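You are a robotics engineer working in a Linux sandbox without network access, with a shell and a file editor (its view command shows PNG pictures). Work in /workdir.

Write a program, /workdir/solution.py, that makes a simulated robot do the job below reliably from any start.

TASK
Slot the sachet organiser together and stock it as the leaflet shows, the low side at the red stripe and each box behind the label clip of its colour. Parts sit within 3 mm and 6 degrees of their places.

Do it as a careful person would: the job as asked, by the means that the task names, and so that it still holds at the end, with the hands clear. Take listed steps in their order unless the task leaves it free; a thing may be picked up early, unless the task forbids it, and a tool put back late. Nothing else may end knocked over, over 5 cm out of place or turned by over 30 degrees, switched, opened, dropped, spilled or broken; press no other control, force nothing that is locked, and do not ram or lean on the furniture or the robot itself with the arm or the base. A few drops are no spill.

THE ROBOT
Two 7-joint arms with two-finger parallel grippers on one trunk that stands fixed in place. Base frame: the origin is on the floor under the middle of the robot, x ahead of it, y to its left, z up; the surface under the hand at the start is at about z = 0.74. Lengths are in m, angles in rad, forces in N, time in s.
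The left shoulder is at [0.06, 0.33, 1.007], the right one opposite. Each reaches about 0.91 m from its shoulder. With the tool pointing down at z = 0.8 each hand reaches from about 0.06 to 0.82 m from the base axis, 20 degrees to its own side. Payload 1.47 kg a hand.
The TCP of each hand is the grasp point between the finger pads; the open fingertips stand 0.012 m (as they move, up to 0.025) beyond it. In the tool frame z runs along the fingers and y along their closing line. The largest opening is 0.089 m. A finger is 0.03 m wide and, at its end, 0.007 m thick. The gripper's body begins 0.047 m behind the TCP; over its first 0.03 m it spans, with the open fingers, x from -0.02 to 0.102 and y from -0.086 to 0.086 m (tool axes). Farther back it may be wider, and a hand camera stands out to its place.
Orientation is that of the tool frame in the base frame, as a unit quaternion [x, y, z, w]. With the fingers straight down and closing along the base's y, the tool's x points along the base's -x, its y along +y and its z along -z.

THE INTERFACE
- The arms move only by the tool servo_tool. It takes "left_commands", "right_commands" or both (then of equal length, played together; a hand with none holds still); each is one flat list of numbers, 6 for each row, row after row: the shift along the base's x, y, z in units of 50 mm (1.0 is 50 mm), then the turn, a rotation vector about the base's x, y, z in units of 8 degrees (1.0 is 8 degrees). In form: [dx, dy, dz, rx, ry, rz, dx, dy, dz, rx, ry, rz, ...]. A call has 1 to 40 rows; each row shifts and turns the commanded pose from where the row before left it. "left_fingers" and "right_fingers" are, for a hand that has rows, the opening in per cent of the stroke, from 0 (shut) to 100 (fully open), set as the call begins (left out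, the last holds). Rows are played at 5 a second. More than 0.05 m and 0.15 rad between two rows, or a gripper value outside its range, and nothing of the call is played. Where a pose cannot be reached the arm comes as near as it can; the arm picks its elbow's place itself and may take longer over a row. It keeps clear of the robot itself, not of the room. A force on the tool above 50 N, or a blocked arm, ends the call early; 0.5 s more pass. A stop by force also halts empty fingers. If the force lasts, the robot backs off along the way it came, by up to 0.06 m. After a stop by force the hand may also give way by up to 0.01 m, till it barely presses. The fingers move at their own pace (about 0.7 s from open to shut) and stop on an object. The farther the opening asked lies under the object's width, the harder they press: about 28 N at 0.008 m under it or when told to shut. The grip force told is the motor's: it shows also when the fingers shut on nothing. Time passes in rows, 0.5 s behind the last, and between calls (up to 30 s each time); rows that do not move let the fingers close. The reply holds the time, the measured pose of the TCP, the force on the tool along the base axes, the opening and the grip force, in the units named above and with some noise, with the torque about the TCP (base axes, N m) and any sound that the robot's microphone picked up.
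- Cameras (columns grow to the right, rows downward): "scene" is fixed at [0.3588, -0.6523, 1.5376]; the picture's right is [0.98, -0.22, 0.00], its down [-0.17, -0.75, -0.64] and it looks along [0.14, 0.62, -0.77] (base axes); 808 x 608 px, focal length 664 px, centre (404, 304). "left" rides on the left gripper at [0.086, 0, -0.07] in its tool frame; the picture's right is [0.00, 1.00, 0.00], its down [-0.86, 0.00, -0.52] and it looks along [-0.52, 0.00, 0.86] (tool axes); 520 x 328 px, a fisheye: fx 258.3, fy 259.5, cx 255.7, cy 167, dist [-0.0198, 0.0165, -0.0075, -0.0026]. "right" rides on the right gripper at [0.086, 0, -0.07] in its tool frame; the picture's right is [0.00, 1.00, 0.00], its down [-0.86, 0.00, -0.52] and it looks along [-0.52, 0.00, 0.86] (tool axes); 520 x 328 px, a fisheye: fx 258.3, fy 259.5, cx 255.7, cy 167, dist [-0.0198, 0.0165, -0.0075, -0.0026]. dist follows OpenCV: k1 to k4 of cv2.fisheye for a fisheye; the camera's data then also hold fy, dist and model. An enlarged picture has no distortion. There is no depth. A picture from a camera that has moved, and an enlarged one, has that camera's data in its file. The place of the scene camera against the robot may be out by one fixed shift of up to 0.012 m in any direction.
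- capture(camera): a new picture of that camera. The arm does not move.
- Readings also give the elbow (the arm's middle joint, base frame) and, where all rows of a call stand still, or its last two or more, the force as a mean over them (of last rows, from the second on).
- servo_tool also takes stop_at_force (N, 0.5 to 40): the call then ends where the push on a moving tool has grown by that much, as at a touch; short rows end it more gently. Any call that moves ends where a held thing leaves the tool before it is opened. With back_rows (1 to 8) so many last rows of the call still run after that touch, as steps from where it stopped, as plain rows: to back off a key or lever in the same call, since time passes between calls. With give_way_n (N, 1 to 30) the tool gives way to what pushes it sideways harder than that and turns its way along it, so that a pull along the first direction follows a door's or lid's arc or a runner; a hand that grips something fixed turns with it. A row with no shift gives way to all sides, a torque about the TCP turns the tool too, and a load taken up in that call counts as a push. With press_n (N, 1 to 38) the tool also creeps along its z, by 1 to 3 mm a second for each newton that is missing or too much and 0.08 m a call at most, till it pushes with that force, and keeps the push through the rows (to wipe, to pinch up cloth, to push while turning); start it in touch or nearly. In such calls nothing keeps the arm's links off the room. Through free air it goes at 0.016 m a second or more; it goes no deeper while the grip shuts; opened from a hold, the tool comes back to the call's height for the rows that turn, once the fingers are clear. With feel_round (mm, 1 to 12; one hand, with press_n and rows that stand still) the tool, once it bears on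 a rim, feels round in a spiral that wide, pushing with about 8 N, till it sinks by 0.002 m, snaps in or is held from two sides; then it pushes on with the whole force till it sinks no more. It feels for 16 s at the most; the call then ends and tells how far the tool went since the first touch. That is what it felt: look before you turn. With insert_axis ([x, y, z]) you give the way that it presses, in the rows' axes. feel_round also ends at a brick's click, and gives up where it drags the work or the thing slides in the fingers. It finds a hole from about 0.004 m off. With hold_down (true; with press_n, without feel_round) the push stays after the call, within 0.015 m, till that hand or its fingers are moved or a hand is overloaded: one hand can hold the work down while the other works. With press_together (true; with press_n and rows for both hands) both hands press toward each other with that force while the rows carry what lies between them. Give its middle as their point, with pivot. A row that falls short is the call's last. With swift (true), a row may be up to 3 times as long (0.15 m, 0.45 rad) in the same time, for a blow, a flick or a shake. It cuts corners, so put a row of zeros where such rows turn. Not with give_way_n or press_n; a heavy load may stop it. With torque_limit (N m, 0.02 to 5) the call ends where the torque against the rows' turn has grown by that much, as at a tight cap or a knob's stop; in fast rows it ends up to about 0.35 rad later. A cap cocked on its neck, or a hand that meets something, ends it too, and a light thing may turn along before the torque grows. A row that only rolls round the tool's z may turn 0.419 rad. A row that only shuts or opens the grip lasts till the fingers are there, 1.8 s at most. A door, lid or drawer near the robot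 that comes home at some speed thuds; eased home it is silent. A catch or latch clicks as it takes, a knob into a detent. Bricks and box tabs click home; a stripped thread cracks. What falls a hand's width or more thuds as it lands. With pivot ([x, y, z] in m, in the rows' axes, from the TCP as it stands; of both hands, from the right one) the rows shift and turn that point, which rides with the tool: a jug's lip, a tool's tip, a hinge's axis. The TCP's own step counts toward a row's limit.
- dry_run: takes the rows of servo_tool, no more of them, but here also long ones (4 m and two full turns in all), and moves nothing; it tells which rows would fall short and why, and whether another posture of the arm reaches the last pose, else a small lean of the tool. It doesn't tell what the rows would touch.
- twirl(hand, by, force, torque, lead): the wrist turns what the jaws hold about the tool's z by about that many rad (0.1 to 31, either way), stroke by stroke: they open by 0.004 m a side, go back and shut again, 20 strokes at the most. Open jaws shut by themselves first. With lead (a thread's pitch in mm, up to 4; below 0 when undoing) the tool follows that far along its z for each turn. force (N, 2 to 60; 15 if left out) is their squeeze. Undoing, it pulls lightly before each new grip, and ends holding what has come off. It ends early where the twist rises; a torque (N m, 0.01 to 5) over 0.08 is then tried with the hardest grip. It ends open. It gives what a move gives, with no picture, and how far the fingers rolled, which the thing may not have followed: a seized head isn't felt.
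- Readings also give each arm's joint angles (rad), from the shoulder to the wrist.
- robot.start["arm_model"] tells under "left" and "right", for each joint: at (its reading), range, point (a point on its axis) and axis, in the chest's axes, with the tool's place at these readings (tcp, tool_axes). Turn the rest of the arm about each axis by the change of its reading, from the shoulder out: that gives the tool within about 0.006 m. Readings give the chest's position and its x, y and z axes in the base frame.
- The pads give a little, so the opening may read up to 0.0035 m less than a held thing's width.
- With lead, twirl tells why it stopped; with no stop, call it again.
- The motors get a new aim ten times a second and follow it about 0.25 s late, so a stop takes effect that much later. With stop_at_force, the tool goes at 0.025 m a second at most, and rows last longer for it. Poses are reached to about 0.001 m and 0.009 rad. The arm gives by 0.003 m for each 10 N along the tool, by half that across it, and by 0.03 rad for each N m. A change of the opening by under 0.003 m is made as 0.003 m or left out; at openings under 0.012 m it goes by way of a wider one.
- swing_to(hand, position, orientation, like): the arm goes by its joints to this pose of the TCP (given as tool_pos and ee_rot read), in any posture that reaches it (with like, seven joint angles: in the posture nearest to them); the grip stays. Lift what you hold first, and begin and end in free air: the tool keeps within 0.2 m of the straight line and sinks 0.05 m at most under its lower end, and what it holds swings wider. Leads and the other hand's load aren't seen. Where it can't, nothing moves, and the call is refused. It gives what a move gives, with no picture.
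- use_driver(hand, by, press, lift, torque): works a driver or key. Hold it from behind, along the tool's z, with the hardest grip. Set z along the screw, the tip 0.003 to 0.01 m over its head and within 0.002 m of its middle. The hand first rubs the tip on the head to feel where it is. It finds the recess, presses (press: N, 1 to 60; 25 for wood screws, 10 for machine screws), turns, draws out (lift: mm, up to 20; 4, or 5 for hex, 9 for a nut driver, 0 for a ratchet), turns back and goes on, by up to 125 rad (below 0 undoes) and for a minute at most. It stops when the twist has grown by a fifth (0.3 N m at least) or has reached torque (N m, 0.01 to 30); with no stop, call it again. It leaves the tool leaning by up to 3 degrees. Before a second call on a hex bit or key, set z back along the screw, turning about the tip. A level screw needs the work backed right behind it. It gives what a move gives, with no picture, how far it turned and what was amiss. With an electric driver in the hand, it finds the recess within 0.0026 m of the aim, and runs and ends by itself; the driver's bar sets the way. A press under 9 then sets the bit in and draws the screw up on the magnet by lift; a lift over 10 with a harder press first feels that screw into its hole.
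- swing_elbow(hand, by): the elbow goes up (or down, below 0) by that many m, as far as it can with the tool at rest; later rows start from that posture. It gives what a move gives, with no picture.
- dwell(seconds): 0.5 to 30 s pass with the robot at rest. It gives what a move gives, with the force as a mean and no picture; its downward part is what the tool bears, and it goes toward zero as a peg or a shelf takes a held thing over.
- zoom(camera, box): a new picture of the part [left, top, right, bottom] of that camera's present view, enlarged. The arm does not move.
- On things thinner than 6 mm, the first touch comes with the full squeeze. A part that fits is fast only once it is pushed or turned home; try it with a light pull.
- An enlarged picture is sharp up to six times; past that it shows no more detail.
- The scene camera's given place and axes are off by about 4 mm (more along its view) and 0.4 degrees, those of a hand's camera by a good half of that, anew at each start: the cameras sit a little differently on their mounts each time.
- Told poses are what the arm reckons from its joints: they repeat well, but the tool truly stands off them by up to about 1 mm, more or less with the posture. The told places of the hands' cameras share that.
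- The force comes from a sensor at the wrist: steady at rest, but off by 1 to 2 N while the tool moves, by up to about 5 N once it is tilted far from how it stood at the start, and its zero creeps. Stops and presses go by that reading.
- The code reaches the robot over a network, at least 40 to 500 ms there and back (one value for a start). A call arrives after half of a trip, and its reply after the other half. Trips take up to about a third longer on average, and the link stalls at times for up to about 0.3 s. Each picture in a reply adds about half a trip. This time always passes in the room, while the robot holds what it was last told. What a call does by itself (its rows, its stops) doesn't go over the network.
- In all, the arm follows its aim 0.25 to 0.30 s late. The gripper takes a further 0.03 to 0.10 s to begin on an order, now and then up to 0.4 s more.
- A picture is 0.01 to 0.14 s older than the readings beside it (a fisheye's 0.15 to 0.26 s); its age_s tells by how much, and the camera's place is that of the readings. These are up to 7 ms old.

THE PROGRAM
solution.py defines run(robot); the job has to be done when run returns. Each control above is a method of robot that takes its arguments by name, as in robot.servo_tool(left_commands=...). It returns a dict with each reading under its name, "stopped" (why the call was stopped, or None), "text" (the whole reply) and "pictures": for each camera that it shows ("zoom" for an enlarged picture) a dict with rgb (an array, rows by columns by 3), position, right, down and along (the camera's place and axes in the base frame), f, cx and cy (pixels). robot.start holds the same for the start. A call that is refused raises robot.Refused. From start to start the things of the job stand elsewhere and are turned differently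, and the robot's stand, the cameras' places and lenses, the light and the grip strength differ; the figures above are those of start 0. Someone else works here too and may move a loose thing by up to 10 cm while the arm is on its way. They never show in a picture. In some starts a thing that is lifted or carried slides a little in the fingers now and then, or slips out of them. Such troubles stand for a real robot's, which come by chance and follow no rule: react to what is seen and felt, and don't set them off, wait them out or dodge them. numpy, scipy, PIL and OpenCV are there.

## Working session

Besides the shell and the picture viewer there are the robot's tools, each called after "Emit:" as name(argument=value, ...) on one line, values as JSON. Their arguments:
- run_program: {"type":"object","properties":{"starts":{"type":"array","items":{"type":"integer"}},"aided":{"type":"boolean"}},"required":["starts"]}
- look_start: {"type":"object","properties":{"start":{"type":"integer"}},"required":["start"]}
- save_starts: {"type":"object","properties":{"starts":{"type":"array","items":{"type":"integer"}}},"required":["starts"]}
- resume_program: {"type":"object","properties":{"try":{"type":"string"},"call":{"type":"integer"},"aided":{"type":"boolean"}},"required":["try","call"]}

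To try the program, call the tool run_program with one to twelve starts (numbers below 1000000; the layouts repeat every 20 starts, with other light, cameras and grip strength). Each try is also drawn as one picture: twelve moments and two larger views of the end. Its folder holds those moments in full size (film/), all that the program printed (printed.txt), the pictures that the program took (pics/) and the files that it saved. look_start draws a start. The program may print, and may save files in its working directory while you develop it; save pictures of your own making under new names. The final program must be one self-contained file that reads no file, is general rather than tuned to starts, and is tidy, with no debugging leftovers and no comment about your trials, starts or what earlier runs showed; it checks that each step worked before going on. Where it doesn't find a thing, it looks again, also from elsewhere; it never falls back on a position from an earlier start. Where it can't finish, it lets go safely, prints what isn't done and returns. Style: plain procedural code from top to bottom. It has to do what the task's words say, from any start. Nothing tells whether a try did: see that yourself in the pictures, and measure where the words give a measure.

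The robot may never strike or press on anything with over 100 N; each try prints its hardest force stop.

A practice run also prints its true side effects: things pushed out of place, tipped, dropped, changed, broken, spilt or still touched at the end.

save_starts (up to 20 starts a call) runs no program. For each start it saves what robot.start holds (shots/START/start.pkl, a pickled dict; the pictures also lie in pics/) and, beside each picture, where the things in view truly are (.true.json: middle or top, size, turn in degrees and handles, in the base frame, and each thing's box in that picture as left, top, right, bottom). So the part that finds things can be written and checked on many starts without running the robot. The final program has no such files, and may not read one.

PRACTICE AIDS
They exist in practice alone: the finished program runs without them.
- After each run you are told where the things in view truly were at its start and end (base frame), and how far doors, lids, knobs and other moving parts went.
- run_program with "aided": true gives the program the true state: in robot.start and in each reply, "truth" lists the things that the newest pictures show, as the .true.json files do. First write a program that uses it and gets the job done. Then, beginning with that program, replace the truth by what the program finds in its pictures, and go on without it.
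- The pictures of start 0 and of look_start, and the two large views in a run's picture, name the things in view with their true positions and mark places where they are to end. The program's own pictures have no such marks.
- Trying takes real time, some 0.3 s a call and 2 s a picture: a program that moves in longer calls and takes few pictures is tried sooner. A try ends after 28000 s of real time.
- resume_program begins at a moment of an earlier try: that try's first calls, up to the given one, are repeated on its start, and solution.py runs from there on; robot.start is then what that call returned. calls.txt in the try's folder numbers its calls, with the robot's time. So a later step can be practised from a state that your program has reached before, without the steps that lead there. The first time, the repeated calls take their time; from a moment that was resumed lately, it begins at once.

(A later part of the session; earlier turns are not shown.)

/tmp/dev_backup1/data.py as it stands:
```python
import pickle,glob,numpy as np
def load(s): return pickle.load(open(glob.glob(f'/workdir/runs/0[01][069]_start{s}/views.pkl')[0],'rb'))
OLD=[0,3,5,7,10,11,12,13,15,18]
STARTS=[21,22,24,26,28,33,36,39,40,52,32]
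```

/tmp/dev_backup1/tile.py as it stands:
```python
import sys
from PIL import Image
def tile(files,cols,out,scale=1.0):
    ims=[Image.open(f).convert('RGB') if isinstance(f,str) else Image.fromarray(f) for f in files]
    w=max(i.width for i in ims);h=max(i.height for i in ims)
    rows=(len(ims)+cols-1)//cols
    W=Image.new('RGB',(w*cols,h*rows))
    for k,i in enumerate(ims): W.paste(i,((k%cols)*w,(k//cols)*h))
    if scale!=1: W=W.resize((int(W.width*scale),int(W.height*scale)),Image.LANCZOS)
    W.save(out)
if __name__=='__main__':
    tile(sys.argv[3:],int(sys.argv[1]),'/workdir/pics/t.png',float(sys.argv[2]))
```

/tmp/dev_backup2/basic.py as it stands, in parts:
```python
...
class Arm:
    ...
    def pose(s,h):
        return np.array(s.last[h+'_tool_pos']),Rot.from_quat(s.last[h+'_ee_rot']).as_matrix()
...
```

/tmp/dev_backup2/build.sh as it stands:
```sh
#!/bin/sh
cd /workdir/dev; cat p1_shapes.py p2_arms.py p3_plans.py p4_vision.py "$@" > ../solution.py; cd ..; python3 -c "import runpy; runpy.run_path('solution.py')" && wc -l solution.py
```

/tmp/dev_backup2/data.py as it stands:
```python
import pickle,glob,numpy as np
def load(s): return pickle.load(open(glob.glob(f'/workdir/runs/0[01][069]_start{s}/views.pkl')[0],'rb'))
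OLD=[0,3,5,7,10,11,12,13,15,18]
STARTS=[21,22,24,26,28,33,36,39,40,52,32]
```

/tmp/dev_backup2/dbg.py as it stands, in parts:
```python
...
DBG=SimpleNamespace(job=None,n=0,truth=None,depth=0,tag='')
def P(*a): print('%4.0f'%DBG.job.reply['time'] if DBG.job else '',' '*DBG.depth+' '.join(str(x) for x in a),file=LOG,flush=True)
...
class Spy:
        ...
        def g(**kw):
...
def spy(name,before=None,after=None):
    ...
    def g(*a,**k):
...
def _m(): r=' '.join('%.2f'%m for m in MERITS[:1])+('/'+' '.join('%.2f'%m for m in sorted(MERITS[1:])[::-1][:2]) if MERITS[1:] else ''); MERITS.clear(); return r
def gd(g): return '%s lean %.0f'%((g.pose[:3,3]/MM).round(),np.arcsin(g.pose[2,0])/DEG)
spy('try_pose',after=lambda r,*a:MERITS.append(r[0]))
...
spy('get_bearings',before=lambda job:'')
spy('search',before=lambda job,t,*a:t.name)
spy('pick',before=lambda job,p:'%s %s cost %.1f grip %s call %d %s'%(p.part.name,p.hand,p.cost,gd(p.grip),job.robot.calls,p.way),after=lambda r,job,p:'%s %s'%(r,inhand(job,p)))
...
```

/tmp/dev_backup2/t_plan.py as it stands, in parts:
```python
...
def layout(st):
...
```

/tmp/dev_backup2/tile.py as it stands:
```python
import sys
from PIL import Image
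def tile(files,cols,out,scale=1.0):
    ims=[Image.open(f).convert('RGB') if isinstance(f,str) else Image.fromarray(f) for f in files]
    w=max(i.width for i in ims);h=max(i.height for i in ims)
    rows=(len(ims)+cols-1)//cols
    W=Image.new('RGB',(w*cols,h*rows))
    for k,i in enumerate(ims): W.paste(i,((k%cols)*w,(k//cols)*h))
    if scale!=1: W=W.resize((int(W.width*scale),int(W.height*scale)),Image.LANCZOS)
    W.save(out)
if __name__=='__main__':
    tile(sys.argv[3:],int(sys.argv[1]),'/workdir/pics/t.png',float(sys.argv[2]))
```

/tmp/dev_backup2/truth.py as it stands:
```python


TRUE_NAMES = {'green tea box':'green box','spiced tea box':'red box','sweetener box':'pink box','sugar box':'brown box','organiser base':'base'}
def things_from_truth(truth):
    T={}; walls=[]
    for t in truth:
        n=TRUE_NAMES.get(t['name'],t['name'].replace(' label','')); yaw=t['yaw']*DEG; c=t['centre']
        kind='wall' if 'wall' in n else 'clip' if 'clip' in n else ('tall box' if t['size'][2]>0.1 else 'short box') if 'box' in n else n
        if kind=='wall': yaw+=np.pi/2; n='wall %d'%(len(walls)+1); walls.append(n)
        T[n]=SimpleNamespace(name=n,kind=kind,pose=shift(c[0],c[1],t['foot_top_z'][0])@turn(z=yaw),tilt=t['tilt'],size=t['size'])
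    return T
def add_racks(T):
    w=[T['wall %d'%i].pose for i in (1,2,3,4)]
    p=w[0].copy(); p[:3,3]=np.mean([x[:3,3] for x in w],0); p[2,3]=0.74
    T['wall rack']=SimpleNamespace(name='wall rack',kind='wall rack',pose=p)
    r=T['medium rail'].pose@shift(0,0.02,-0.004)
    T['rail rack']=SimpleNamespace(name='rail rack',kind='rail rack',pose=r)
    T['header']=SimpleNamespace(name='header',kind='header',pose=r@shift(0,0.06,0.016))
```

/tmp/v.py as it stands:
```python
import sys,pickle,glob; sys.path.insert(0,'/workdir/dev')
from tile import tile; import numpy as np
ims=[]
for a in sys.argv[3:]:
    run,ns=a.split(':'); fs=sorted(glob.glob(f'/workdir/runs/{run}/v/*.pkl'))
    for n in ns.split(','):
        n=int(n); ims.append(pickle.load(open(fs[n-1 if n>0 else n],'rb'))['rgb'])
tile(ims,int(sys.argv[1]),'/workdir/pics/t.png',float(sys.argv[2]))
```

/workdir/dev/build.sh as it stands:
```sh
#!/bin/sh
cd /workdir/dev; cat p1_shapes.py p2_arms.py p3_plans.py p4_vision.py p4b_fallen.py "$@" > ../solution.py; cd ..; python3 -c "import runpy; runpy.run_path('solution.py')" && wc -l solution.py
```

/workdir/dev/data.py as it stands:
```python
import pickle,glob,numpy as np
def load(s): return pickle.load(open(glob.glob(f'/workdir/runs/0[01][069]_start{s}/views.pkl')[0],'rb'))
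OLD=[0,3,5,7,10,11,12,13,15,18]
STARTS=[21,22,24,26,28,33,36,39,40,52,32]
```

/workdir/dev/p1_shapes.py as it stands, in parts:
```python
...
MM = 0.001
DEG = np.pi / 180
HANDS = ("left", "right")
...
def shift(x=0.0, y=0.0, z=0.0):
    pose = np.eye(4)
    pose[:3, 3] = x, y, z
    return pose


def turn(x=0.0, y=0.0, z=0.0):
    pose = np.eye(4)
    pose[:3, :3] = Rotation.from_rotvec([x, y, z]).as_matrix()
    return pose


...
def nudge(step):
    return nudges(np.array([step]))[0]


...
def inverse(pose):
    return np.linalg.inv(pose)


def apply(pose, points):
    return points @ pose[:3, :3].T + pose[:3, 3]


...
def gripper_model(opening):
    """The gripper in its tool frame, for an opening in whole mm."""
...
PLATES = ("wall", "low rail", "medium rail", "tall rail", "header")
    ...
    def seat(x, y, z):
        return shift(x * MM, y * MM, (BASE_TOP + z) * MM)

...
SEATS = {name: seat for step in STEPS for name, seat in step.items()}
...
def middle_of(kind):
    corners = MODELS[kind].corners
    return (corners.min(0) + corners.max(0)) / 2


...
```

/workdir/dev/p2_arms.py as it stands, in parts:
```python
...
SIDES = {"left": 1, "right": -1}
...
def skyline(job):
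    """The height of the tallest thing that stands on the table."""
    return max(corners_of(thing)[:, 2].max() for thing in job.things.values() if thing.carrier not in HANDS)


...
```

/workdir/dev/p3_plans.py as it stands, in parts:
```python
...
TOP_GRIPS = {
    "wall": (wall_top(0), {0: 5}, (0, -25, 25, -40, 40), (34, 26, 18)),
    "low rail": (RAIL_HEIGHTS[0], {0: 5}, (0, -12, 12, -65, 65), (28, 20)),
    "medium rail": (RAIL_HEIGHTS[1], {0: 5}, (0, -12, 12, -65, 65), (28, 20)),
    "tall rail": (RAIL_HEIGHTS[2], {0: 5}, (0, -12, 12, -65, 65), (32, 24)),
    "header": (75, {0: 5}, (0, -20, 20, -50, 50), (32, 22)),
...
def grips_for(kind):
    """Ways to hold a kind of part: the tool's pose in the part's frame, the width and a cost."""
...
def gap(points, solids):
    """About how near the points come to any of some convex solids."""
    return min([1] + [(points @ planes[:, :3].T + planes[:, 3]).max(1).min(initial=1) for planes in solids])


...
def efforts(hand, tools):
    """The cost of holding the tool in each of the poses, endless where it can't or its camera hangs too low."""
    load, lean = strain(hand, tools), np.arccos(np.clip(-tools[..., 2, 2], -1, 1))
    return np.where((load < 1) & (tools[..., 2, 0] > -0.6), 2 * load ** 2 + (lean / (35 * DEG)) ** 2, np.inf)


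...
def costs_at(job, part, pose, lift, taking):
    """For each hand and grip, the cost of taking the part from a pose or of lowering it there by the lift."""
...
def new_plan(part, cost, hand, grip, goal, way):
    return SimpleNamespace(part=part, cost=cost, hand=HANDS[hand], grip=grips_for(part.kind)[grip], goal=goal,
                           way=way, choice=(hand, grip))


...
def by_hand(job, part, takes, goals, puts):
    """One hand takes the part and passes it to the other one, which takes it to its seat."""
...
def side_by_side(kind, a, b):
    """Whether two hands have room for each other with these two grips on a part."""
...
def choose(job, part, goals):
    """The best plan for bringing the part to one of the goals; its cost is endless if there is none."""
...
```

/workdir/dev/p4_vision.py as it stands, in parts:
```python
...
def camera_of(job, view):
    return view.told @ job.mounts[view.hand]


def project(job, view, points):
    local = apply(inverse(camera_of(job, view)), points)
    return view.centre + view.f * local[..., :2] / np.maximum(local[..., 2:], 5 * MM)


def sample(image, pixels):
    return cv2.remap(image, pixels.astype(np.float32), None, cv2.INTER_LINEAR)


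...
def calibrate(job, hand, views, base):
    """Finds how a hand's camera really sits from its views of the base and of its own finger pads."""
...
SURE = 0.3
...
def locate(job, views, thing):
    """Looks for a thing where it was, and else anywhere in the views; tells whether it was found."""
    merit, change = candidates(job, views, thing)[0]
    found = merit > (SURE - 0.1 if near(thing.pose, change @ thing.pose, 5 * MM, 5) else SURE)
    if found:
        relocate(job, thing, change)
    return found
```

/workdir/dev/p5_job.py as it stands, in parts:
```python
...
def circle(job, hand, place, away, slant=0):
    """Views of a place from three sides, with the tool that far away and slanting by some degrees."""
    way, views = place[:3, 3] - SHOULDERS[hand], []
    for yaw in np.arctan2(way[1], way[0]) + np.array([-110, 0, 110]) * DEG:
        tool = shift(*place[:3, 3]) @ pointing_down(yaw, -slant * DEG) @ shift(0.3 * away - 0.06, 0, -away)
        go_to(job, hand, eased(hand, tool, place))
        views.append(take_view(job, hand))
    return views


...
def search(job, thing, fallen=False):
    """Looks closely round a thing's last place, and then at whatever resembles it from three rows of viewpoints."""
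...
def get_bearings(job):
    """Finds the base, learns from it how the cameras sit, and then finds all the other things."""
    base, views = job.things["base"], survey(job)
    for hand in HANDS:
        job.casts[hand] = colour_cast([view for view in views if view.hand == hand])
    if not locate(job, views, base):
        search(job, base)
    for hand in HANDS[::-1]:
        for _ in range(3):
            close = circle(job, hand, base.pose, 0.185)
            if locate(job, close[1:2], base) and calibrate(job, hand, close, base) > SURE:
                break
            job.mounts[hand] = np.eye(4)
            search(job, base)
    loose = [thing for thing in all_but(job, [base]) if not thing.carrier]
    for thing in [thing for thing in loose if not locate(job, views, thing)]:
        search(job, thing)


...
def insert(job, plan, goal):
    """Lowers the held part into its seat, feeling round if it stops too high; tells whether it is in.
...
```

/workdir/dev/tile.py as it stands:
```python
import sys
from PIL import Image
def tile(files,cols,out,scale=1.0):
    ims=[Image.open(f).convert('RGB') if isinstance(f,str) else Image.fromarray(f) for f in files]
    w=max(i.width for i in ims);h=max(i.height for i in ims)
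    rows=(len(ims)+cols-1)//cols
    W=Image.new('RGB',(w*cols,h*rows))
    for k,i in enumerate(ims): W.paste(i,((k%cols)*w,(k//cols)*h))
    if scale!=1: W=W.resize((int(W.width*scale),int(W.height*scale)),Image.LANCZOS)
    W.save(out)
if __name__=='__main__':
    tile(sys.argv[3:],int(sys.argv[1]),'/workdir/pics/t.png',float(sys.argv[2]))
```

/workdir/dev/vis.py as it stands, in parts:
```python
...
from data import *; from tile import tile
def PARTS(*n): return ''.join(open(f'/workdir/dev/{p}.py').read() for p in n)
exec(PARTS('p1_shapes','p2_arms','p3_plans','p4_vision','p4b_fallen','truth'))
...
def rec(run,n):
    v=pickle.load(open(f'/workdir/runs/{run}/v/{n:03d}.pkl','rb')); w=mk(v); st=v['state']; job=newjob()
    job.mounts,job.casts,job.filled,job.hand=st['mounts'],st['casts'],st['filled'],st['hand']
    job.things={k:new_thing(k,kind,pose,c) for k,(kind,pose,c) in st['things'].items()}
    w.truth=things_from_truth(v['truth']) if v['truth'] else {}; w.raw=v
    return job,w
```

```bash
cd /workdir && cat > /tmp/ed.py <<'E'
def sub(path,old,new,count=1):
    s=open(path).read(); assert old in s,(path,old); open(path,'w').write(s.replace(old,new,count))
def between(path,a,b,new):
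    s=open(path).read(); i=s.index(a); j=s.index(b,i) if b else len(s); open(path,'w').write(s[:i]+new+s[j:])
P1,P2,P3,P4,P4B,P5=('/workdir/dev/'+n+'.py' for n in 'p1_shapes p2_arms p3_plans p4_vision p4b_fallen p5_job'.split())
E
python3 - <<'E'
exec(open('/tmp/ed.py').read())
between(P3,'def by_hand(','@cache\ndef side_by_side','''def by_hand(job, part, takes, goals, puts):
    """One hand takes the part and passes it to the other one, which takes it to its seat."""
    tips = [turn()] + [turn(*angle * DEG * axis) for angle in (-90, -45, 45, 90) for axis in np.eye(3)[:2]]
    meetings = np.array([shift(x, 0, skyline(job) + 0.16) @ turn(z=yaw * DEG) @ tip @ shift(*-middle_of(part.kind))
                         for x, yaw, tip in product((0.36, 0.46), range(0, 360, 30), tips)])
    tools = meetings[:, None] @ np.array([grip.pose for grip in grips_for(part.kind)])
    wrists = tools[..., 1, 3] - 0.2 * tools[..., 1, 2]
    there = [efforts(hand, tools) + np.where(wrists * SIDES[hand] > 0.02, 0, np.inf) for hand in HANDS]
    options = []
    for giver, a in np.argwhere(takes < np.inf):
        costs = takes[giver, a] + there[giver][:, [a]] + there[1 - giver] + puts[:, 1 - giver].min(0)
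        options += [(cost, giver, a, b, meeting) for b, (cost, meeting) in enumerate(zip(costs.min(0), costs.argmin(0)))
                    if cost < np.inf]
    for cost, giver, a, b, meeting in sorted(options):
        if side_by_side(part.kind, a, b):
            plan = new_plan(part, cost, giver, a, meetings[meeting], "by hand")
            plan.then = new_plan(part, cost, 1 - giver, b, goals[puts[:, 1 - giver, b].argmin()], "directly")
            return plan
    return new_plan(part, np.inf, 0, 0, None, "by hand")


''')
E
python3 -m cProfile -s tottime dev/t_plan.py 12 | head -20; python3 - <<'E'
exec(open('/workdir/dev/vis.py').read())
for k in TOP_GRIPS: print(k,len(grips_for(k)),len(gripper_model(21).points))
E
```

```text
12 found (0.680 0.029 75) 41.3s slot 4:NONE low rail:12/by hand pink clip:18/by table red box:8 green box:8 pink box:7
         6313463 function calls (6298890 primitive calls) in 41.728 seconds

   Ordered by: internal time

   ncalls  tottime  percall  cumtime  percall filename:lineno(function)
  1559212   30.463    0.000   30.463    0.000 {method 'reduce' of 'numpy.ufunc' objects}
    43490    7.889    0.000   38.793    0.001 <string>:581(gap)
    53454    0.578    0.000    0.578    0.000 <string>:66(apply)
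    40343    0.512    0.000   36.409    0.001 <string>:603(room_for)
      624    0.340    0.001    0.704    0.001 <string>:348(posture)
   788191    0.199    0.000    1.101    0.000 {method 'min' of 'numpy.ndarray' objects}
   757132    0.199    0.000   29.883    0.000 {method 'max' of 'numpy.ndarray' objects}
   788629    0.122    0.000    0.903    0.000 _methods.py:45(_amin)
   757570    0.117    0.000   29.685    0.000 _methods.py:41(_amax)
      155    0.110    0.001   40.947    0.264 <string>:608(costs_at)
       29    0.056    0.002    0.141    0.005 <string>:109(model)
    64/61    0.052    0.001    0.054    0.001 {built-in method _imp.create_dynamic}
     9455    0.050    0.000    0.065    0.000 <string>:30(turn)
      363    0.034    0.000    0.034    0.000 {built-in method marshal.loads}
wall 246 1708
low rail 232 1708
medium rail 216 1708
tall rail 192 1708
header 184 1708
clip 372 1708
short box 480 1708
tall box 588 1708
```

```bash
cd /workdir && python3 - <<'E'
exec(open('/tmp/ed.py').read())
sub(P3,"(points @ planes[:, :3].T + planes[:, 3]).max(1).min(initial=1)","(planes[:, :3] @ points.T + planes[:, 3:]).max(0).min(initial=1)")
E
python3 dev/t_plan.py 12 5; cat > /tmp/a.py <<'E'
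exec(open('/workdir/dev/t_plan.py').read().split("if __name__")[0])
T,_=layout(12); job=SimpleNamespace(things=T,hand='right',filled={}); B=T['base'].pose
for k in (1,2,3,4):
  for w in (1,2,3,4):
    part=T['wall %d'%w]; g=B@SEATS['slot %d'%k]
    takes=costs_at(job,part,part.pose,0.03,True); puts=costs_at(job,part,g,0.013,False); p=choose(job,part,[g])
    print(k,w,takes.min(1).round(1),puts.min(1).round(1),round(p.cost,1),p.way)
E
python3 /tmp/a.py; grep "pick wall" runs/017_start72/log.txt
```

```text
12 found (0.680 0.029 75) 9.0s slot 4:NONE low rail:12/by hand pink clip:18/by table red box:8 green box:8 pink box:7
5 found (0.528 0.061 96) 8.6s 
1 1 [0.9 0.3] [0.6 0. ] 0.8 directly
1 2 [1.9 0.3] [0.6 0. ] 0.8 directly
1 3 [4.2 0.3] [0.6 0. ] 0.8 directly
1 4 [inf 0.3] [0.6 0. ] 0.8 directly
2 1 [0.9 0.3] [0.4 0.4] 1.0 directly
2 2 [1.9 0.3] [0.4 0.4] 1.0 directly
2 3 [4.2 0.3] [0.4 0.4] 1.0 directly
2 4 [inf 0.3] [0.4 0.4] 1.0 directly
3 1 [0.9 0.3] [0.4 1.6] 2.6 directly
3 2 [1.9 0.3] [0.4 1.6] 2.6 directly
3 3 [4.2 0.3] [0.4 1.6] 2.6 directly
3 4 [inf 0.3] [0.4 1.6] 2.6 directly
4 1 [0.9 0.3] [0.3 4.1] 14.9 by hand
4 2 [1.9 0.3] [0.3 4.1] 15.8 by hand
4 3 [4.2 0.3] [0.3 4.1] 18.3 by hand
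4 4 [inf 0.3] [0.3 4.1] inf directly
  50 pick wall 1 left cost 15.0 grip [-48.   0.  52.] lean 20 call 31 by hand
 135 pick wall 2 right cost 2.7 grip [ 4.  0. 74.] lean -10 call 55 directly
 173 pick wall 4 right cost 1.0 grip [ 4.  0. 74.] lean -10 call 70 directly
 209 pick wall 3 right cost 0.1 grip [ 0.  0. 67.] lean 0 call 85 directly
```

```bash
cd /workdir && cat > dev/x6.py <<'E'

# deliberate drops for practice
SEED=int(os.getcwd().split('start')[-1]) if 'runs' in os.getcwd() else 0
RNG=np.random.default_rng(SEED)
DROPS=set(RNG.choice(4,NDROP[0],replace=False))|set(4+RNG.choice(3,NDROP[1],replace=False))|set(7+RNG.choice(6,NDROP[2],replace=False))|({13} if NDROP[3] else set())|set(14+RNG.choice(6,NDROP[4],replace=False))
_carry=carry; _follow=follow
def carry(job,hand,part,grip,goal):
    k=len(job.filled)
    if k not in DROPS: return _carry(job,hand,part,grip,goal)
    DROPS.discard(k)
    global follow
    def cut(job,hand,path,*a):
        global follow
        follow=_follow
        t=RNG.uniform(0,1); i=int(round(1+t*(len(path)-2))); P('DROP',part.name,'at',i,'of',len(path))
        _follow(job,hand,path[:i+1])
        _follow(job,hand,[job.aims[hand]@nudge(RNG.normal(size=6)*[.003,.003,0,.03,.03,.03])],0.089)
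        job.reply=job.robot.dwell(seconds=1)
        return False
    follow=cut
    return _carry(job,hand,part,grip,goal)
_fill=fill
def fill(job,names):
    for _ in range(3):
        try: return _fill(job,names)
        except RuntimeError as e:
            P('GIVEUP',e)
            m=[n for n in names if n in str(e) and n not in job.filled and job.things[n].kind not in PLATES[:4]]
            if not m or any(t.carrier in HANDS for t in job.things.values()): raise
            job.filled[m[0]]=m[0]
_inspect=inspect
def inspect(job,names):
    if len(job.filled)>=STOPAT: raise RuntimeError('enough')
E
cat >> dev/dbg.py <<'E'
def mid_err(t,pose):
    c=[x for x in (DBG.truth or []) if TRUE_NAMES.get(x['name'],x['name'].replace(' label',''))==t.name or (t.kind=='wall' and 'wall' in x['name'])]
    m=apply(pose,middle_of(t.kind)); s='mid %s tilt %.0f'%((m*1000).round(),np.arccos(np.clip(pose[2,2],-1,1))/DEG)
    if c: x=min(c,key=lambda x:np.linalg.norm(x['centre']-m)); s+=' TRUE d %s tilt %s'%(((x['centre']-m)*1000).round(),x['tilt'])
    return s
_ft=fit; LAST=[0,0]
def fit(*a,**k): r=_ft(*a,**k); LAST[1]=r[1]; return r
spy('likeliest_pose',after=lambda r,*a:LAST.__setitem__(0,r[0]))
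spy('locate_fallen',after=lambda r,job,views,t,*a:'%s v%d-%d %s score %.2f sup %.2f %s'%(t.name,views[0].n,views[-1].n,r,*LAST,mid_err(t,t.pose)))
E
python3 - <<'E'
exec(open('/tmp/ed.py').read())
sub('/workdir/dev/dbg.py',"spy('search',before=lambda job,t,*a:t.name)","spy('search',before=lambda job,t,*a,**k:'%s call %d'%(t.name,job.robot.calls))")
sub('/workdir/dev/dbg.py',"def gd(g): return '%s lean %.0f'%((g.pose[:3,3]/MM).round(),np.arcsin(g.pose[2,0])/DEG)","def gd(g): return '%s lean %.0f'%((g.pose[:3,3]/MM).round(),np.arctan2(g.pose[2,0],-g.pose[2,2])/DEG if abs(g.pose[2,1])<0.5 else 999)")
E
echo "NDROP=(2,2,0,0,0); STOPAT=7" > dev/cfg.py; sh dev/build.sh p5_job.py truth.py dbg.py cfg.py x6.py
```

```text
1628 solution.py
```

Emit:
run_program(starts=[101,102], aided=true)

```text
start 101: the program ran to its end; ended at 604 s after 271 calls; force stops 0; side effects: none; picture: runs/018_start101/film.png
truly, at the start (base frame, m): organiser base middle [0.503, -0.021, 0.747], turned -176.0 degrees; sloping wall middle [0.578, -0.152, 0.797], turned -92.0 degrees; sloping wall middle [0.577, -0.192, 0.797], turned -92.0 degrees; sloping wall middle [0.575, -0.232, 0.797], turned -92.0 degrees; sloping wall middle [0.574, -0.272, 0.797], turned -92.0 degrees; low rail middle [0.424, 0.292, 0.769], turned -85.0 degrees; medium rail middle [0.464, 0.295, 0.778], turned -85.0 degrees; tall rail middle [0.504, 0.299, 0.787], turned -85.0 degrees; green label clip middle [0.364, 0.18, 0.751], turned -103.0 degrees; green tea box middle [0.352, 0.285, 0.777], turned -100.0 degrees; red label clip middle [0.343, -0.142, 0.751], turned 83.0 degrees; spiced tea box middle [0.471, -0.351, 0.777], turned -74.0 degrees; pink label clip middle [0.388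, 0.106, 0.751], turned -55.0 degrees; sweetener box middle [0.339, 0.381, 0.777], turned -20.0 degrees; brown label clip middle [0.377, -0.157, 0.751], turned -86.0 degrees; sugar box middle [0.309, -0.396, 0.796], turned -167.0 degrees
truly, at the end (base frame, m): organiser base middle [0.503, -0.021, 0.747], turned -176.0 degrees; sloping wall middle [0.397, -0.027, 0.795], turned -176.0 degrees; sloping wall middle [0.609, -0.013, 0.795], turned -176.0 degrees; sloping wall middle [0.538, -0.018, 0.795], turned -176.0 degrees; sloping wall middle [0.467, -0.022, 0.795], turned -176.0 degrees; low rail middle [0.5, 0.037, 0.779], turned -176.0 degrees; medium rail middle [0.503, -0.02, 0.788], turned -176.0 degrees; tall rail middle [0.507, -0.077, 0.797], turned 4.0 degrees; green label clip middle [0.364, 0.18, 0.751], turned -103.0 degrees; green tea box middle [0.352, 0.285, 0.777], turned -100.0 degrees; red label clip middle [0.343, -0.142, 0.751], turned 83.0 degrees; spiced tea box middle [0.471, -0.351, 0.777], turned -74.0 degrees; pink label clip middle [0.375, 0.102, 0.746], turned -49.0 degrees; sweetener box middle [0.339, 0.381, 0.777], turned -20.0 degrees; brown label clip middle [0.377, -0.157, 0.751], turned -86.0 degrees; sugar box middle [0.309, -0.396, 0.796], turned -167.0 degrees
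Stopped, because enough. Not done: green clip, red clip, pink clip, brown clip, blue clip, yellow clip, header, brown box, blue box, yellow box, green box, red box, pink box

start 102: the program ran to its end; ended at 559 s after 235 calls; force stops 0; side effects: none; picture: runs/018_start102/film.png
truly, at the start (base frame, m): organiser base middle [0.493, -0.101, 0.747], turned -97.0 degrees; sloping wall middle [0.594, -0.334, 0.797], turned -83.0 degrees; sloping wall middle [0.599, -0.374, 0.797], turned -83.0 degrees; sloping wall middle [0.604, -0.414, 0.797], turned -83.0 degrees; sloping wall middle [0.608, -0.454, 0.797], turned -83.0 degrees; low rail middle [0.525, 0.177, 0.769], turned -73.0 degrees; medium rail middle [0.564, 0.189, 0.778], turned -73.0 degrees; tall rail middle [0.602, 0.201, 0.787], turned -73.0 degrees; green label clip middle [0.324, -0.064, 0.751], turned -59.0 degrees; green tea box middle [0.386, 0.132, 0.777], turned -98.0 degrees; red label clip middle [0.408, -0.285, 0.751], turned -79.0 degrees; spiced tea box middle [0.436, -0.417, 0.777], turned -99.0 degrees; pink label clip middle [0.358, 0.048, 0.751], turned 144.0 degrees; sweetener box middle [0.425, 0.238, 0.777], turned -109.0 degrees; brown label clip middle [0.33, -0.123, 0.751], turned -112.0 degrees; sugar box middle [0.523, -0.572, 0.796], turned -95.0 degrees
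truly, at the end (base frame, m): organiser base middle [0.493, -0.101, 0.747], turned -97.0 degrees; sloping wall middle [0.481, -0.207, 0.795], turned -97.0 degrees; sloping wall middle [0.489, -0.136, 0.795], turned -97.0 degrees; sloping wall middle [0.497, -0.066, 0.795], turned -97.0 degrees; sloping wall middle [0.506, 0.005, 0.795], turned -97.0 degrees; low rail middle [0.437, -0.094, 0.779], turned -97.0 degrees; medium rail middle [0.494, -0.101, 0.788], turned 83.0 degrees; tall rail middle [0.55, -0.108, 0.797], turned -97.0 degrees; green label clip middle [0.324, -0.064, 0.751], turned -59.0 degrees; green tea box middle [0.369, 0.139, 0.777], turned -108.0 degrees; red label clip middle [0.408, -0.285, 0.751], turned -79.0 degrees; spiced tea box middle [0.437, -0.421, 0.777], turned -99.0 degrees; pink label clip middle [0.356, 0.048, 0.751], turned 143.0 degrees; sweetener box middle [0.425, 0.238, 0.777], turned -109.0 degrees; brown label clip middle [0.33, -0.123, 0.751], turned -112.0 degrees; sugar box middle [0.523, -0.572, 0.796], turned -95.0 degrees
Stopped, because enough. Not done: green clip, red clip, pink clip, brown clip, blue clip, yellow clip, header, brown box, blue box, yellow box, green box, red box, pink box
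```

```bash
cd /workdir; cat > dev/sum2.py <<'E'
import sys,re
for d in sys.argv[1:]:
    print('==',d); show=False; last=''
    for l in open(d+'/log.txt'):
        t,l=l[:4].strip(),l[5:].strip()
        if l.startswith('pick ') and '=' not in l and not show: last=t+' '+l
        if l.startswith(('DROP','search','recover','GIVEUP','STOP')) and not show: print(last); show=True
        if show and not l.startswith(('lower','sight','put','recover','locate = base','locate = rail','locate = wall r')) or l.startswith(('MOVED','real','REFUSED')) or ' False' in l and show: print('  ',t,re.sub(r' +',' ',l.replace('. ',' ').replace('.]',']'))[:150])
        if l.startswith('put = True'): show=False
E
python3 dev/sum2.py runs/018_start101 runs/018_start102
```

```text
== runs/018_start101

   50 search base call 31
   78 calibrate = left 0.59 [ 1.73 -2.37 4.26 0.12 0 -0.01] (0.5 0.9 0.0|0.4)
   78 locate = blue box v8 True 0.00/0.42 0.23 err
   78 locate = green box v8 True 0.00/0.67 0.28 err (-0.2 0.6 0.0|-0.5)
   78 locate = yellow box v8 True 0.00/0.53 0.22 err
   78 locate = pink box v8 True 0.00/0.51 0.51 err (0.4 1.0 0.0|-0.5)
   78 locate = red box v8 True 0.00/0.57 0.20 err (-0.3 1.1 0.0|0.7)
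   78 locate = brown box v8 True 0.00/0.43 0.28 err (-1.2 -0.3 0.0|0.5)
   78 locate = blue clip v8 True 0.00/0.84 err
   78 locate = green clip v8 True 0.00/0.57 err (-0.9 -0.2 0.0|0.3)
   78 locate = yellow clip v8 True 0.00/0.66 err
   78 locate = pink clip v8 True 0.00/0.53 err (-0.9 0.7 0.0|-2.6)
   78 locate = red clip v8 True 0.00/0.62 err (-1.4 1.4 0.0|0.6)
   78 locate = brown clip v8 True 0.00/0.50 err (-1.6 1.5 0.0|0.9)
   78 pick wall 1 right cost 0.8 grip [ 0 0 75] lean 0 call 45 directly
   123 pick = True (-0.8 -0.4 0.3|-0.3) w 4.7
   123 DROP wall 1 at 9 of 15
   129 put = False (-1.3 -41.7 0.0|-0.2)
   130 search wall 1 call 55
   137 locate_fallen = wall 1 v22-24 True score 0.31 sup 0.55 mid [469 -72 802] tilt 0 TRUE d [-1 -1 1] tilt 0
   149 locate_fallen = wall 1 v22-27 True score 0.31 sup 0.59 mid [469 -72 802] tilt 0 TRUE d [-1 -1 1] tilt 0
   149 pick wall 1 right cost 0.0 grip [ 0 0 67] lean 0 call 67 directly
   157 locate = wall 1 v28 True 0.57 err (0.1 -1.3 0.6|-0.1)
   164 pick = True (1.0 -0.5 0.8|-0.3) w 4.7
   176 insert = True h -0.9 (1.3 0.0 0.0|0.5) [-2.5 -2.4 6.2]
179 pick wall 2 right cost 0.6 grip [ 0.  0. 75.] lean 0 call 80 directly
   190 STOP call 86 servo_tool stopped in row 5 (right hand): the held thing left the tool; the commanded pose is now the measured one
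   192 put = False (-0.3 -1.2 0.0|0.6)
   193 search wall 2 call 87
   202 locate_fallen = wall 2 v32-34 True score 0.29 sup 0.56 mid [ 578 -191 796] tilt 0 TRUE d [-1 -1 1] tilt 0
   215 locate_fallen = wall 2 v32-37 True score 0.29 sup 0.57 mid [ 578 -191 796] tilt 0 TRUE d [-1 -1 1] tilt 0
   215 pick wall 2 right cost 0.6 grip [ 0 0 75] lean 0 call 99 directly
   222 locate = wall 2 v38 True 0.30 err (-0.4 -1.0 0.4|0.5)
   228 pick = True (-0.2 -0.6 0.1|0.5) w 4.7
   242 insert = True h 0.3 (0.1 0.0 0.0|0.4) [-2.6 -2.1 5.8]
273 pick wall 4 right cost 0.0 grip [ 0.  0. 67.] lean 0 call 125 directly
   284 DROP wall 4 at 11 of 15
   290 put = False (-83.5 196.6 6.0|-75.6)
   291 search wall 4 call 134
   300 locate_fallen = wall 4 v45-47 True score 0.33 sup 0.49 mid [497 -69 802] tilt 1 TRUE d [-0 -2 1] tilt 0
   312 locate_fallen = wall 4 v45-50 True score 0.32 sup 0.52 mid [497 -70 802] tilt 0 TRUE d [-0 -1 1] tilt 0
   312 pick wall 4 right cost 0.8 grip [-4 0 74] lean -10 call 146 directly
   317 locate = wall 4 v51 True 0.43 err (1.4 -1.3 0.7|0.3)
   324 pick = True (1.2 -0.7 0.4|0.5) w 4.7
   336 insert = True h -0.3 (1.5 -0.1 0.0|0.3) [-2.3 -2.7 6.3]
339 pick tall rail left cost 0.2 grip [ 0.  0. 79.] lean 0 call 159 directly
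   358 DROP tall rail at 6 of 16
   358 STOP call 166 servo_tool stopped in row 5 (left hand): the held thing left the tool; the commanded pose is now the measured one
   363 put = False (0.6 18.0 7.0|0.2) tilt 27
   364 search tall rail call 169
   375 locate_fallen = tall rail v55-57 True score 0.20 sup 0.54 mid [524 300 790] tilt 27 TRUE d [-1 -0 -0] tilt 27
   396 locate_fallen = tall rail v55-60 True score 0.16 sup 0.47 mid [523 300 790] tilt 28 TRUE d [-0 -0 -0] tilt 27
   396 pick tall rail left cost 15.7 grip [112 0 86] lean -30 call 181 by hand
   402 locate = tall rail v61 False 0.06 err (-0.2 -17.9 8.1|0.2) tilt 27
   402 search tall rail call 183
   412 locate = tall rail v64 True 0.67 err (-0.1 -17.7 8.1|0.2) tilt 27
   421 pick = True (0.5 -18.0 7.9|0.1) tilt 28 w 5.2
   421 hand_over at [0.36 0 0.969] yaw 90 to [-4 0 78] lean -10 call 193
   442 hand_over = True (0.5 0.5 -1.5|-0.1) w 4.7
   456 insert = True h 0.6 (0.6 1.4 0.0|0.3) [-0.2 -2.6 7 ]
495 pick low rail left cost 0.4 grip [ 4.  0. 46.] lean -10 call 225 directly
   512 DROP low rail at 12 of 15
   515 MOVED call 232 servo_tool pink clip [388 106 740] -> [375 102 740] dyaw 6 tilt 90 hand [492 77 913]
   518 put = False (206.9 43.9 -4.0|88.2) tilt 90
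   519 search low rail call 234
   528 locate_fallen = low rail v72-74 True score 0.47 sup 0.67 mid [487 90 749] tilt 89 TRUE d [-1 -0 -0] tilt 90
   541 locate_fallen = low rail v72-77 True score 0.37 sup 0.71 mid [487 90 749] tilt 90 TRUE d [-1 -0 -0] tilt 90
   541 pick low rail right cost 22.4 grip [-72 22 22] lean 999 call 246 by hand
   551 locate = low rail v78 True 0.73 err (-0.9 -9.3 25.1|-0.4) tilt 90
   560 pick = True (-0.1 -9.6 25.0|-0.1) tilt 90 w 44.7
   560 hand_over at [ 0.36 -0.018 0.994] yaw 180 to [ 0 0 47] lean 0 call 252
   585 hand_over = True (-1.4 -14.7 12.0|0.9) tilt 45 w 4.7
   598 insert = True h -1.3 (-0.2 0.4 0.0|0.4) [-4.1 0.7 5.6]
   604 real 928 s, calls 271, views 81
== runs/018_start102
52 pick wall 1 right cost 0.8 grip [ 0.  0. 75.] lean 0 call 31 directly
   96 DROP wall 1 at 2 of 7
   98 MOVED call 39 servo_tool red box [ 436 -417 740] -> [ 437 -421 740] dyaw 0 tilt 0 hand [ 573 -309 942]
   102 put = False (-1.6 -39.8 0.0|-0.2)
   103 search wall 1 call 41
   112 locate_fallen = wall 1 v16-18 True score 0.44 sup 0.72 mid [ 451 -314 742] tilt 90 TRUE d [-1 0 0] tilt 90
   124 locate_fallen = wall 1 v16-21 True score 0.38 sup 0.72 mid [ 451 -314 742] tilt 90 TRUE d [-1 -0 0] tilt 90
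   124 pick wall 1 right cost 16.5 grip [-42 17 34] lean 999 call 53 by hand
   131 locate = wall 1 v22 True 0.71 err (0.4 -1.5 49.6|-174.4) tilt 90
   141 pick = True (1.4 -2.3 49.3|141.8) tilt 90 w 66.7
   141 hand_over at [ 0.36 -0.034 0.978] yaw 180 to [21 0 74] lean -10 call 58
   162 hand_over = True (1.5 -26.4 22.5|-0.1) tilt 45 w 5.1
   181 STOP call 75 servo_tool stopped in row 8 (left hand): it sank and bears again, or is held from two sides; the commanded pose is now the measured one
   181 FEEL ['the left tool went since the first touch: [-0.0004, 0.0007, -0.0058]']
   186 insert = True h 0.7 (0.2 -0.3 0.0|-0.7) [-1.4 2.2 5.8]
189 pick wall 2 right cost 0.8 grip [ 0.  0. 75.] lean 0 call 78 directly
   203 DROP wall 2 at 2 of 10
   208 put = False (-10.9 30.8 8.0|-1.2)
   209 search wall 2 call 88
   218 locate_fallen = wall 2 v27-29 True score 0.32 sup 0.57 mid [ 586 -344 805] tilt 0 TRUE d [-1 -1 0] tilt 0
   231 locate_fallen = wall 2 v27-32 True score 0.32 sup 0.61 mid [ 586 -344 804] tilt 0 TRUE d [-1 -1 1] tilt 0
   231 pick wall 2 right cost 0.0 grip [ 0 0 67] lean 0 call 100 directly
   238 locate = wall 2 v33 True 0.39 err (-1.1 -1.1 0.4|0.0)
   246 pick = True (-0.5 0.6 0.8|0.0) w 5.1
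   259 insert = True h -0.6 (-0.9 -0.6 0.0|0.2) [-1 -2.3 5.9]
262 pick wall 3 right cost 0.6 grip [ 0.  0. 75.] lean 0 call 113 directly
   288 STOP call 125 servo_tool stopped in row 8 (right hand): it sank and bears again, or is held from two sides; the commanded pose is now the measured one
   288 FEEL ['the right tool went since the first touch: [-0.0016, -0.0029, -0.008]']
   295 insert = True h -0.3 (-1.0 -1.5 0.0|-0.7) tilt 1 [-2.4 -1.6 6.4]
327 pick tall rail left cost 0.4 grip [-4.  0. 78.] lean 10 call 141 directly
   346 DROP tall rail at 2 of 11
   351 put = False (28.9 -16.4 12.0|-2.7)
   353 search tall rail call 151
   361 locate_fallen = tall rail v43-45 True score 0.30 sup 0.49 mid [597 169 799] tilt 0 TRUE d [-1 0 -0] tilt 0
   384 locate_fallen = tall rail v43-48 True score 0.27 sup 0.53 mid [597 169 799] tilt 0 TRUE d [-1 0 0] tilt 0
   384 pick tall rail left cost 0.8 grip [ 0 0 79] lean 0 call 163 directly
   391 locate = tall rail v49 True 0.29 err (-0.6 -1.5 0.2|-0.2)
   399 pick = True (-0.3 -0.4 0.1|-0.1) w 4.9
   412 insert = True h -0.5 (0.7 -0.6 0.0|0.4) [-0.4 0.1 3.9]
415 pick medium rail left cost 0.0 grip [ 0.  0. 65.] lean 0 call 176 directly
   432 DROP medium rail at 8 of 11
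   435 MOVED call 183 servo_tool green box [386 132 740] -> [369 139 740] dyaw -10 tilt 0 hand [510 -37 932]
   438 put = False (115.3 -205.8 -4.0|-26.7) tilt 75
   439 search medium rail call 185
   451 locate_fallen = medium rail v53-55 True score 0.30 sup 0.69 mid [405 18 750] tilt 75 TRUE d [-1 -1 1] tilt 75
   463 locate_fallen = medium rail v53-58 True score 0.28 sup 0.69 mid [406 18 750] tilt 75 TRUE d [-2 -1 1] tilt 75
   463 pick medium rail right cost 18.1 grip [54 17 34] lean 999 call 198 by hand
   469 locate = medium rail v59 True 0.78 err (-1.2 -9.8 30.0|-0.2) tilt 75
   479 pick = True (-1.8 -11.3 30.5|-0.2) tilt 75 w 68.0
   479 hand_over at [ 0.384 -0 0.988] yaw -90 to [-4 0 64] lean 10 call 203
   507 hand_over = True (-0.4 -18.8 15.0|0.3) tilt 44 w 4.9
   520 insert = True h -0.5 (-0.1 -0.5 0.0|-0.6) [-4.3 1.2 5.7]
   559 real 843 s, calls 235, views 65
```

```bash
cd /workdir && head -9 runs/018_start101/log.txt | cut -c1-150; grep -c . runs/018_start101/calls.txt; sed -n '28,50p' runs/018_start101/calls.txt | cut -c1-110; ls runs/018_start101 runs/018_start101/pics | head -20; ls runs/018_start101/pics | wc -l;  python3 /tmp/v.py 3 0.55 018_start101:9,10,11,12,13,14
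```

```text
   0 get_bearings 
  23  locate = base v8 True 0.00/0.47 err (-1.0 1.5 0.0|0.4)
  34  locate = base v10 True 0.46/0.46 err (-0.2 1.5 0.0|0.5)
  34  calibrate = right 0.56 [-0.79 -1.16  1.71 -0.03  0.03  0.01] (0.7 2.0 0.0|0.5)
  50  locate = base v13 False 0.26/0.26 err (0.7 2.0 0.0|0.5)
  50  search base call 31
  65   locate = base v17 True 0.57 err (0.2 2.2 0.0|0.3)
  78  locate = base v19 True 0.26/0.26 err (-2.9 5.0 0.0|0.5)
  78  calibrate = left 0.59 [ 1.73 -2.37  4.26  0.12  0.   -0.01] (0.5 0.9 0.0|0.4)
271
28 47.2 s swing_to
29 47.4 s zoom
30 50.5 s swing_to
31 50.7 s zoom
32 55.9 s swing_to
33 58.7 s swing_to
34 58.8 s zoom
35 61.7 s swing_to
36 61.8 s zoom
37 64.6 s swing_to
38 64.8 s zoom
39 68.2 s swing_to
40 71.3 s swing_to
41 71.4 s zoom
42 74.6 s swing_to
43 74.7 s zoom
44 77.9 s swing_to
45 78.0 s zoom
46 111.1 s swing_to
47 114.3 s swing_to
48 114.4 s zoom
49 117.0 s servo_tool
50 121.5 s servo_tool
runs/018_start101:
calls.txt
film
film.png
log.txt
pics
printed.txt
solution.py
v

runs/018_start101/pics:
000_left.json
000_left.png
000_right.json
000_right.png
000_scene.json
000_scene.png
004_zoom.json
004_zoom.png
006_zoom.json
168
```

View /workdir/pics/t.png

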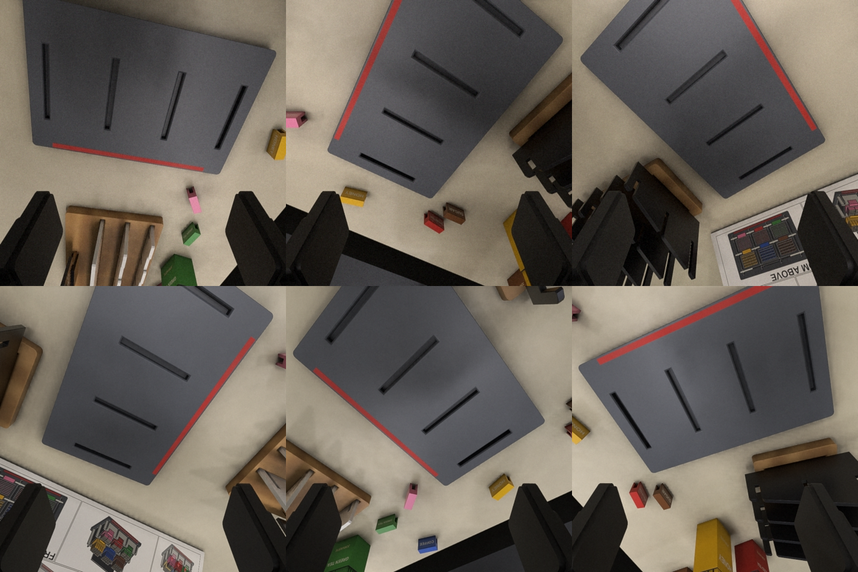

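```bash
cd /workdir && python3 - <<'E'
exec(open('/tmp/ed.py').read())
sub(P5,'''            if locate(job, close[1:2], base) and calibrate(job, hand, close, base) > SURE:
''','''            locate(job, close[1:2], base)
            if calibrate(job, hand, close, base) > SURE:
''')
sub(P5,'shift(0.3 * away - 0.06, 0, -away)','shift(0.35 * away - 0.055, 0, -away)')
E
grep "measure.*box" runs/017_start72/log.txt runs/017_start79/log.txt | cut -c1-130; python3 /tmp/v.py 3 0.85 017_start72:-3,-2,-1 017_start79:-3,-2,-1
```

```text
runs/017_start72/log.txt: 918  measure = brown box v89 0.38 (0.5 0.0 -2.5|0.1) true (0.9 -1.8 -0.0|1.0)
runs/017_start72/log.txt: 918  measure = blue box v89 0.48 (0.1 1.2 2.2|-1.6) true 
runs/017_start72/log.txt: 918  measure = yellow box v89 0.34 (-1.3 1.2 0.8|0.3) true 
runs/017_start72/log.txt:1045  measure = green box v101 0.64 (-0.8 -1.7 -1.1|0.8) true (0.4 -1.1 -0.0|1.0)
runs/017_start72/log.txt:1045  measure = red box v101 0.60 (-0.2 0.0 -1.6|0.7) true (1.0 -0.3 -0.0|1.0)
runs/017_start72/log.txt:1045  measure = pink box v101 0.46 (1.7 4.9 -7.6|-0.0) true (-1.8 0.6 -0.0|1.0)
runs/017_start79/log.txt: 804  measure = brown box v87 0.44 (-2.0 -1.3 -2.9|-0.8) true (-1.5 -0.8 0.0|-1.0)
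runs/017_start79/log.txt: 804  measure = blue box v87 0.48 (-0.4 1.2 0.8|-0.8) true 
runs/017_start79/log.txt: 804  measure = yellow box v87 0.42 (-1.3 0.1 1.9|-0.0) true 
runs/017_start79/log.txt: 964  measure = green box v101 0.53 (-0.3 0.2 -0.4|0.4) true (-0.3 0.8 -0.0|0.0)
runs/017_start79/log.txt: 964  measure = red box v101 0.57 (-1.6 0.1 -0.7|-0.1) true (-1.9 0.5 -0.0|0.0)
runs/017_start79/log.txt: 964  measure = pink box v101 0.55 (2.2 -5.5 0.2|0.3) true (1.5 -1.1 0.0|0.0)
```

View /workdir/pics/t.png

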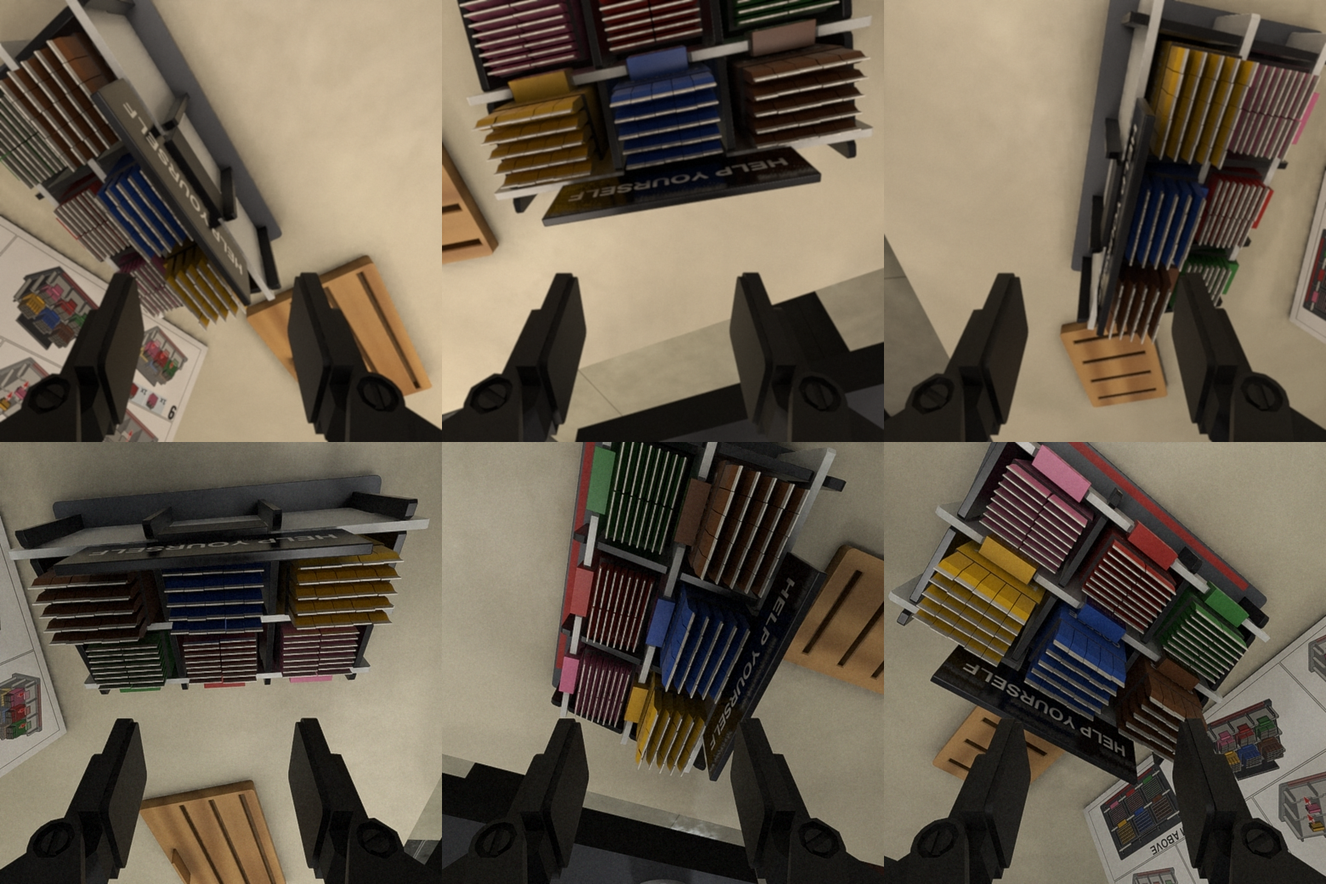

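```bash
cd /workdir && cat > /tmp/a.py <<'E'
exec(open('/workdir/dev/vis.py').read())
import re,glob
ims=[]
for run in ('017_start72','017_start79','016_start44','016_start45'):
    for l in open(f'runs/{run}/log.txt'):
        m=re.search(r'locate = (\w+ box) v(\d+) True',l)
        if not m or int(m[2])<20: continue
        job,v=rec(run,int(m[2])); t=job.things[m[1]]
        if m[1] in v.truth: t.pose=v.truth[m[1]].pose
        else: locate(job,[v],t)
        h=0.112 if t.kind=='tall box' else 0.075
        g=np.stack(np.meshgrid(np.arange(-32,32,0.3),np.arange(-24,24,0.3)),-1)*MM
        im=sample(np.float32(v.rgb),project(job,v,apply(t.pose,np.insert(g,2,h,2)))); im=np.clip(im*200/np.percentile(im,99),0,255).astype(np.uint8)
        for x in (-25,0,25): im[:6,int((x+32)/.3)]=(0,255,255)
        for y in range(-20,21,5): im[int((y+24)/.3),:6]=(0,255,255)
        c=apply(inverse(t.pose),camera_of(job,v)[:3,3])*1000
        cv2.putText(im,'%d %d %d'%tuple(c),(10,158),0,0.4,(0,255,255),1)
        ims.append((m[1],im))
ims.sort(key=lambda x:x[0]); print([n for n,_ in ims])
tile([i for _,i in ims],6,'/workdir/pics/t.png',1)
E
python3 /tmp/a.py
```

```text
['blue box', 'blue box', 'blue box', 'brown box', 'brown box', 'brown box', 'green box', 'green box', 'pink box', 'pink box', 'pink box', 'pink box', 'red box', 'red box', 'yellow box', 'yellow box', 'yellow box']
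```

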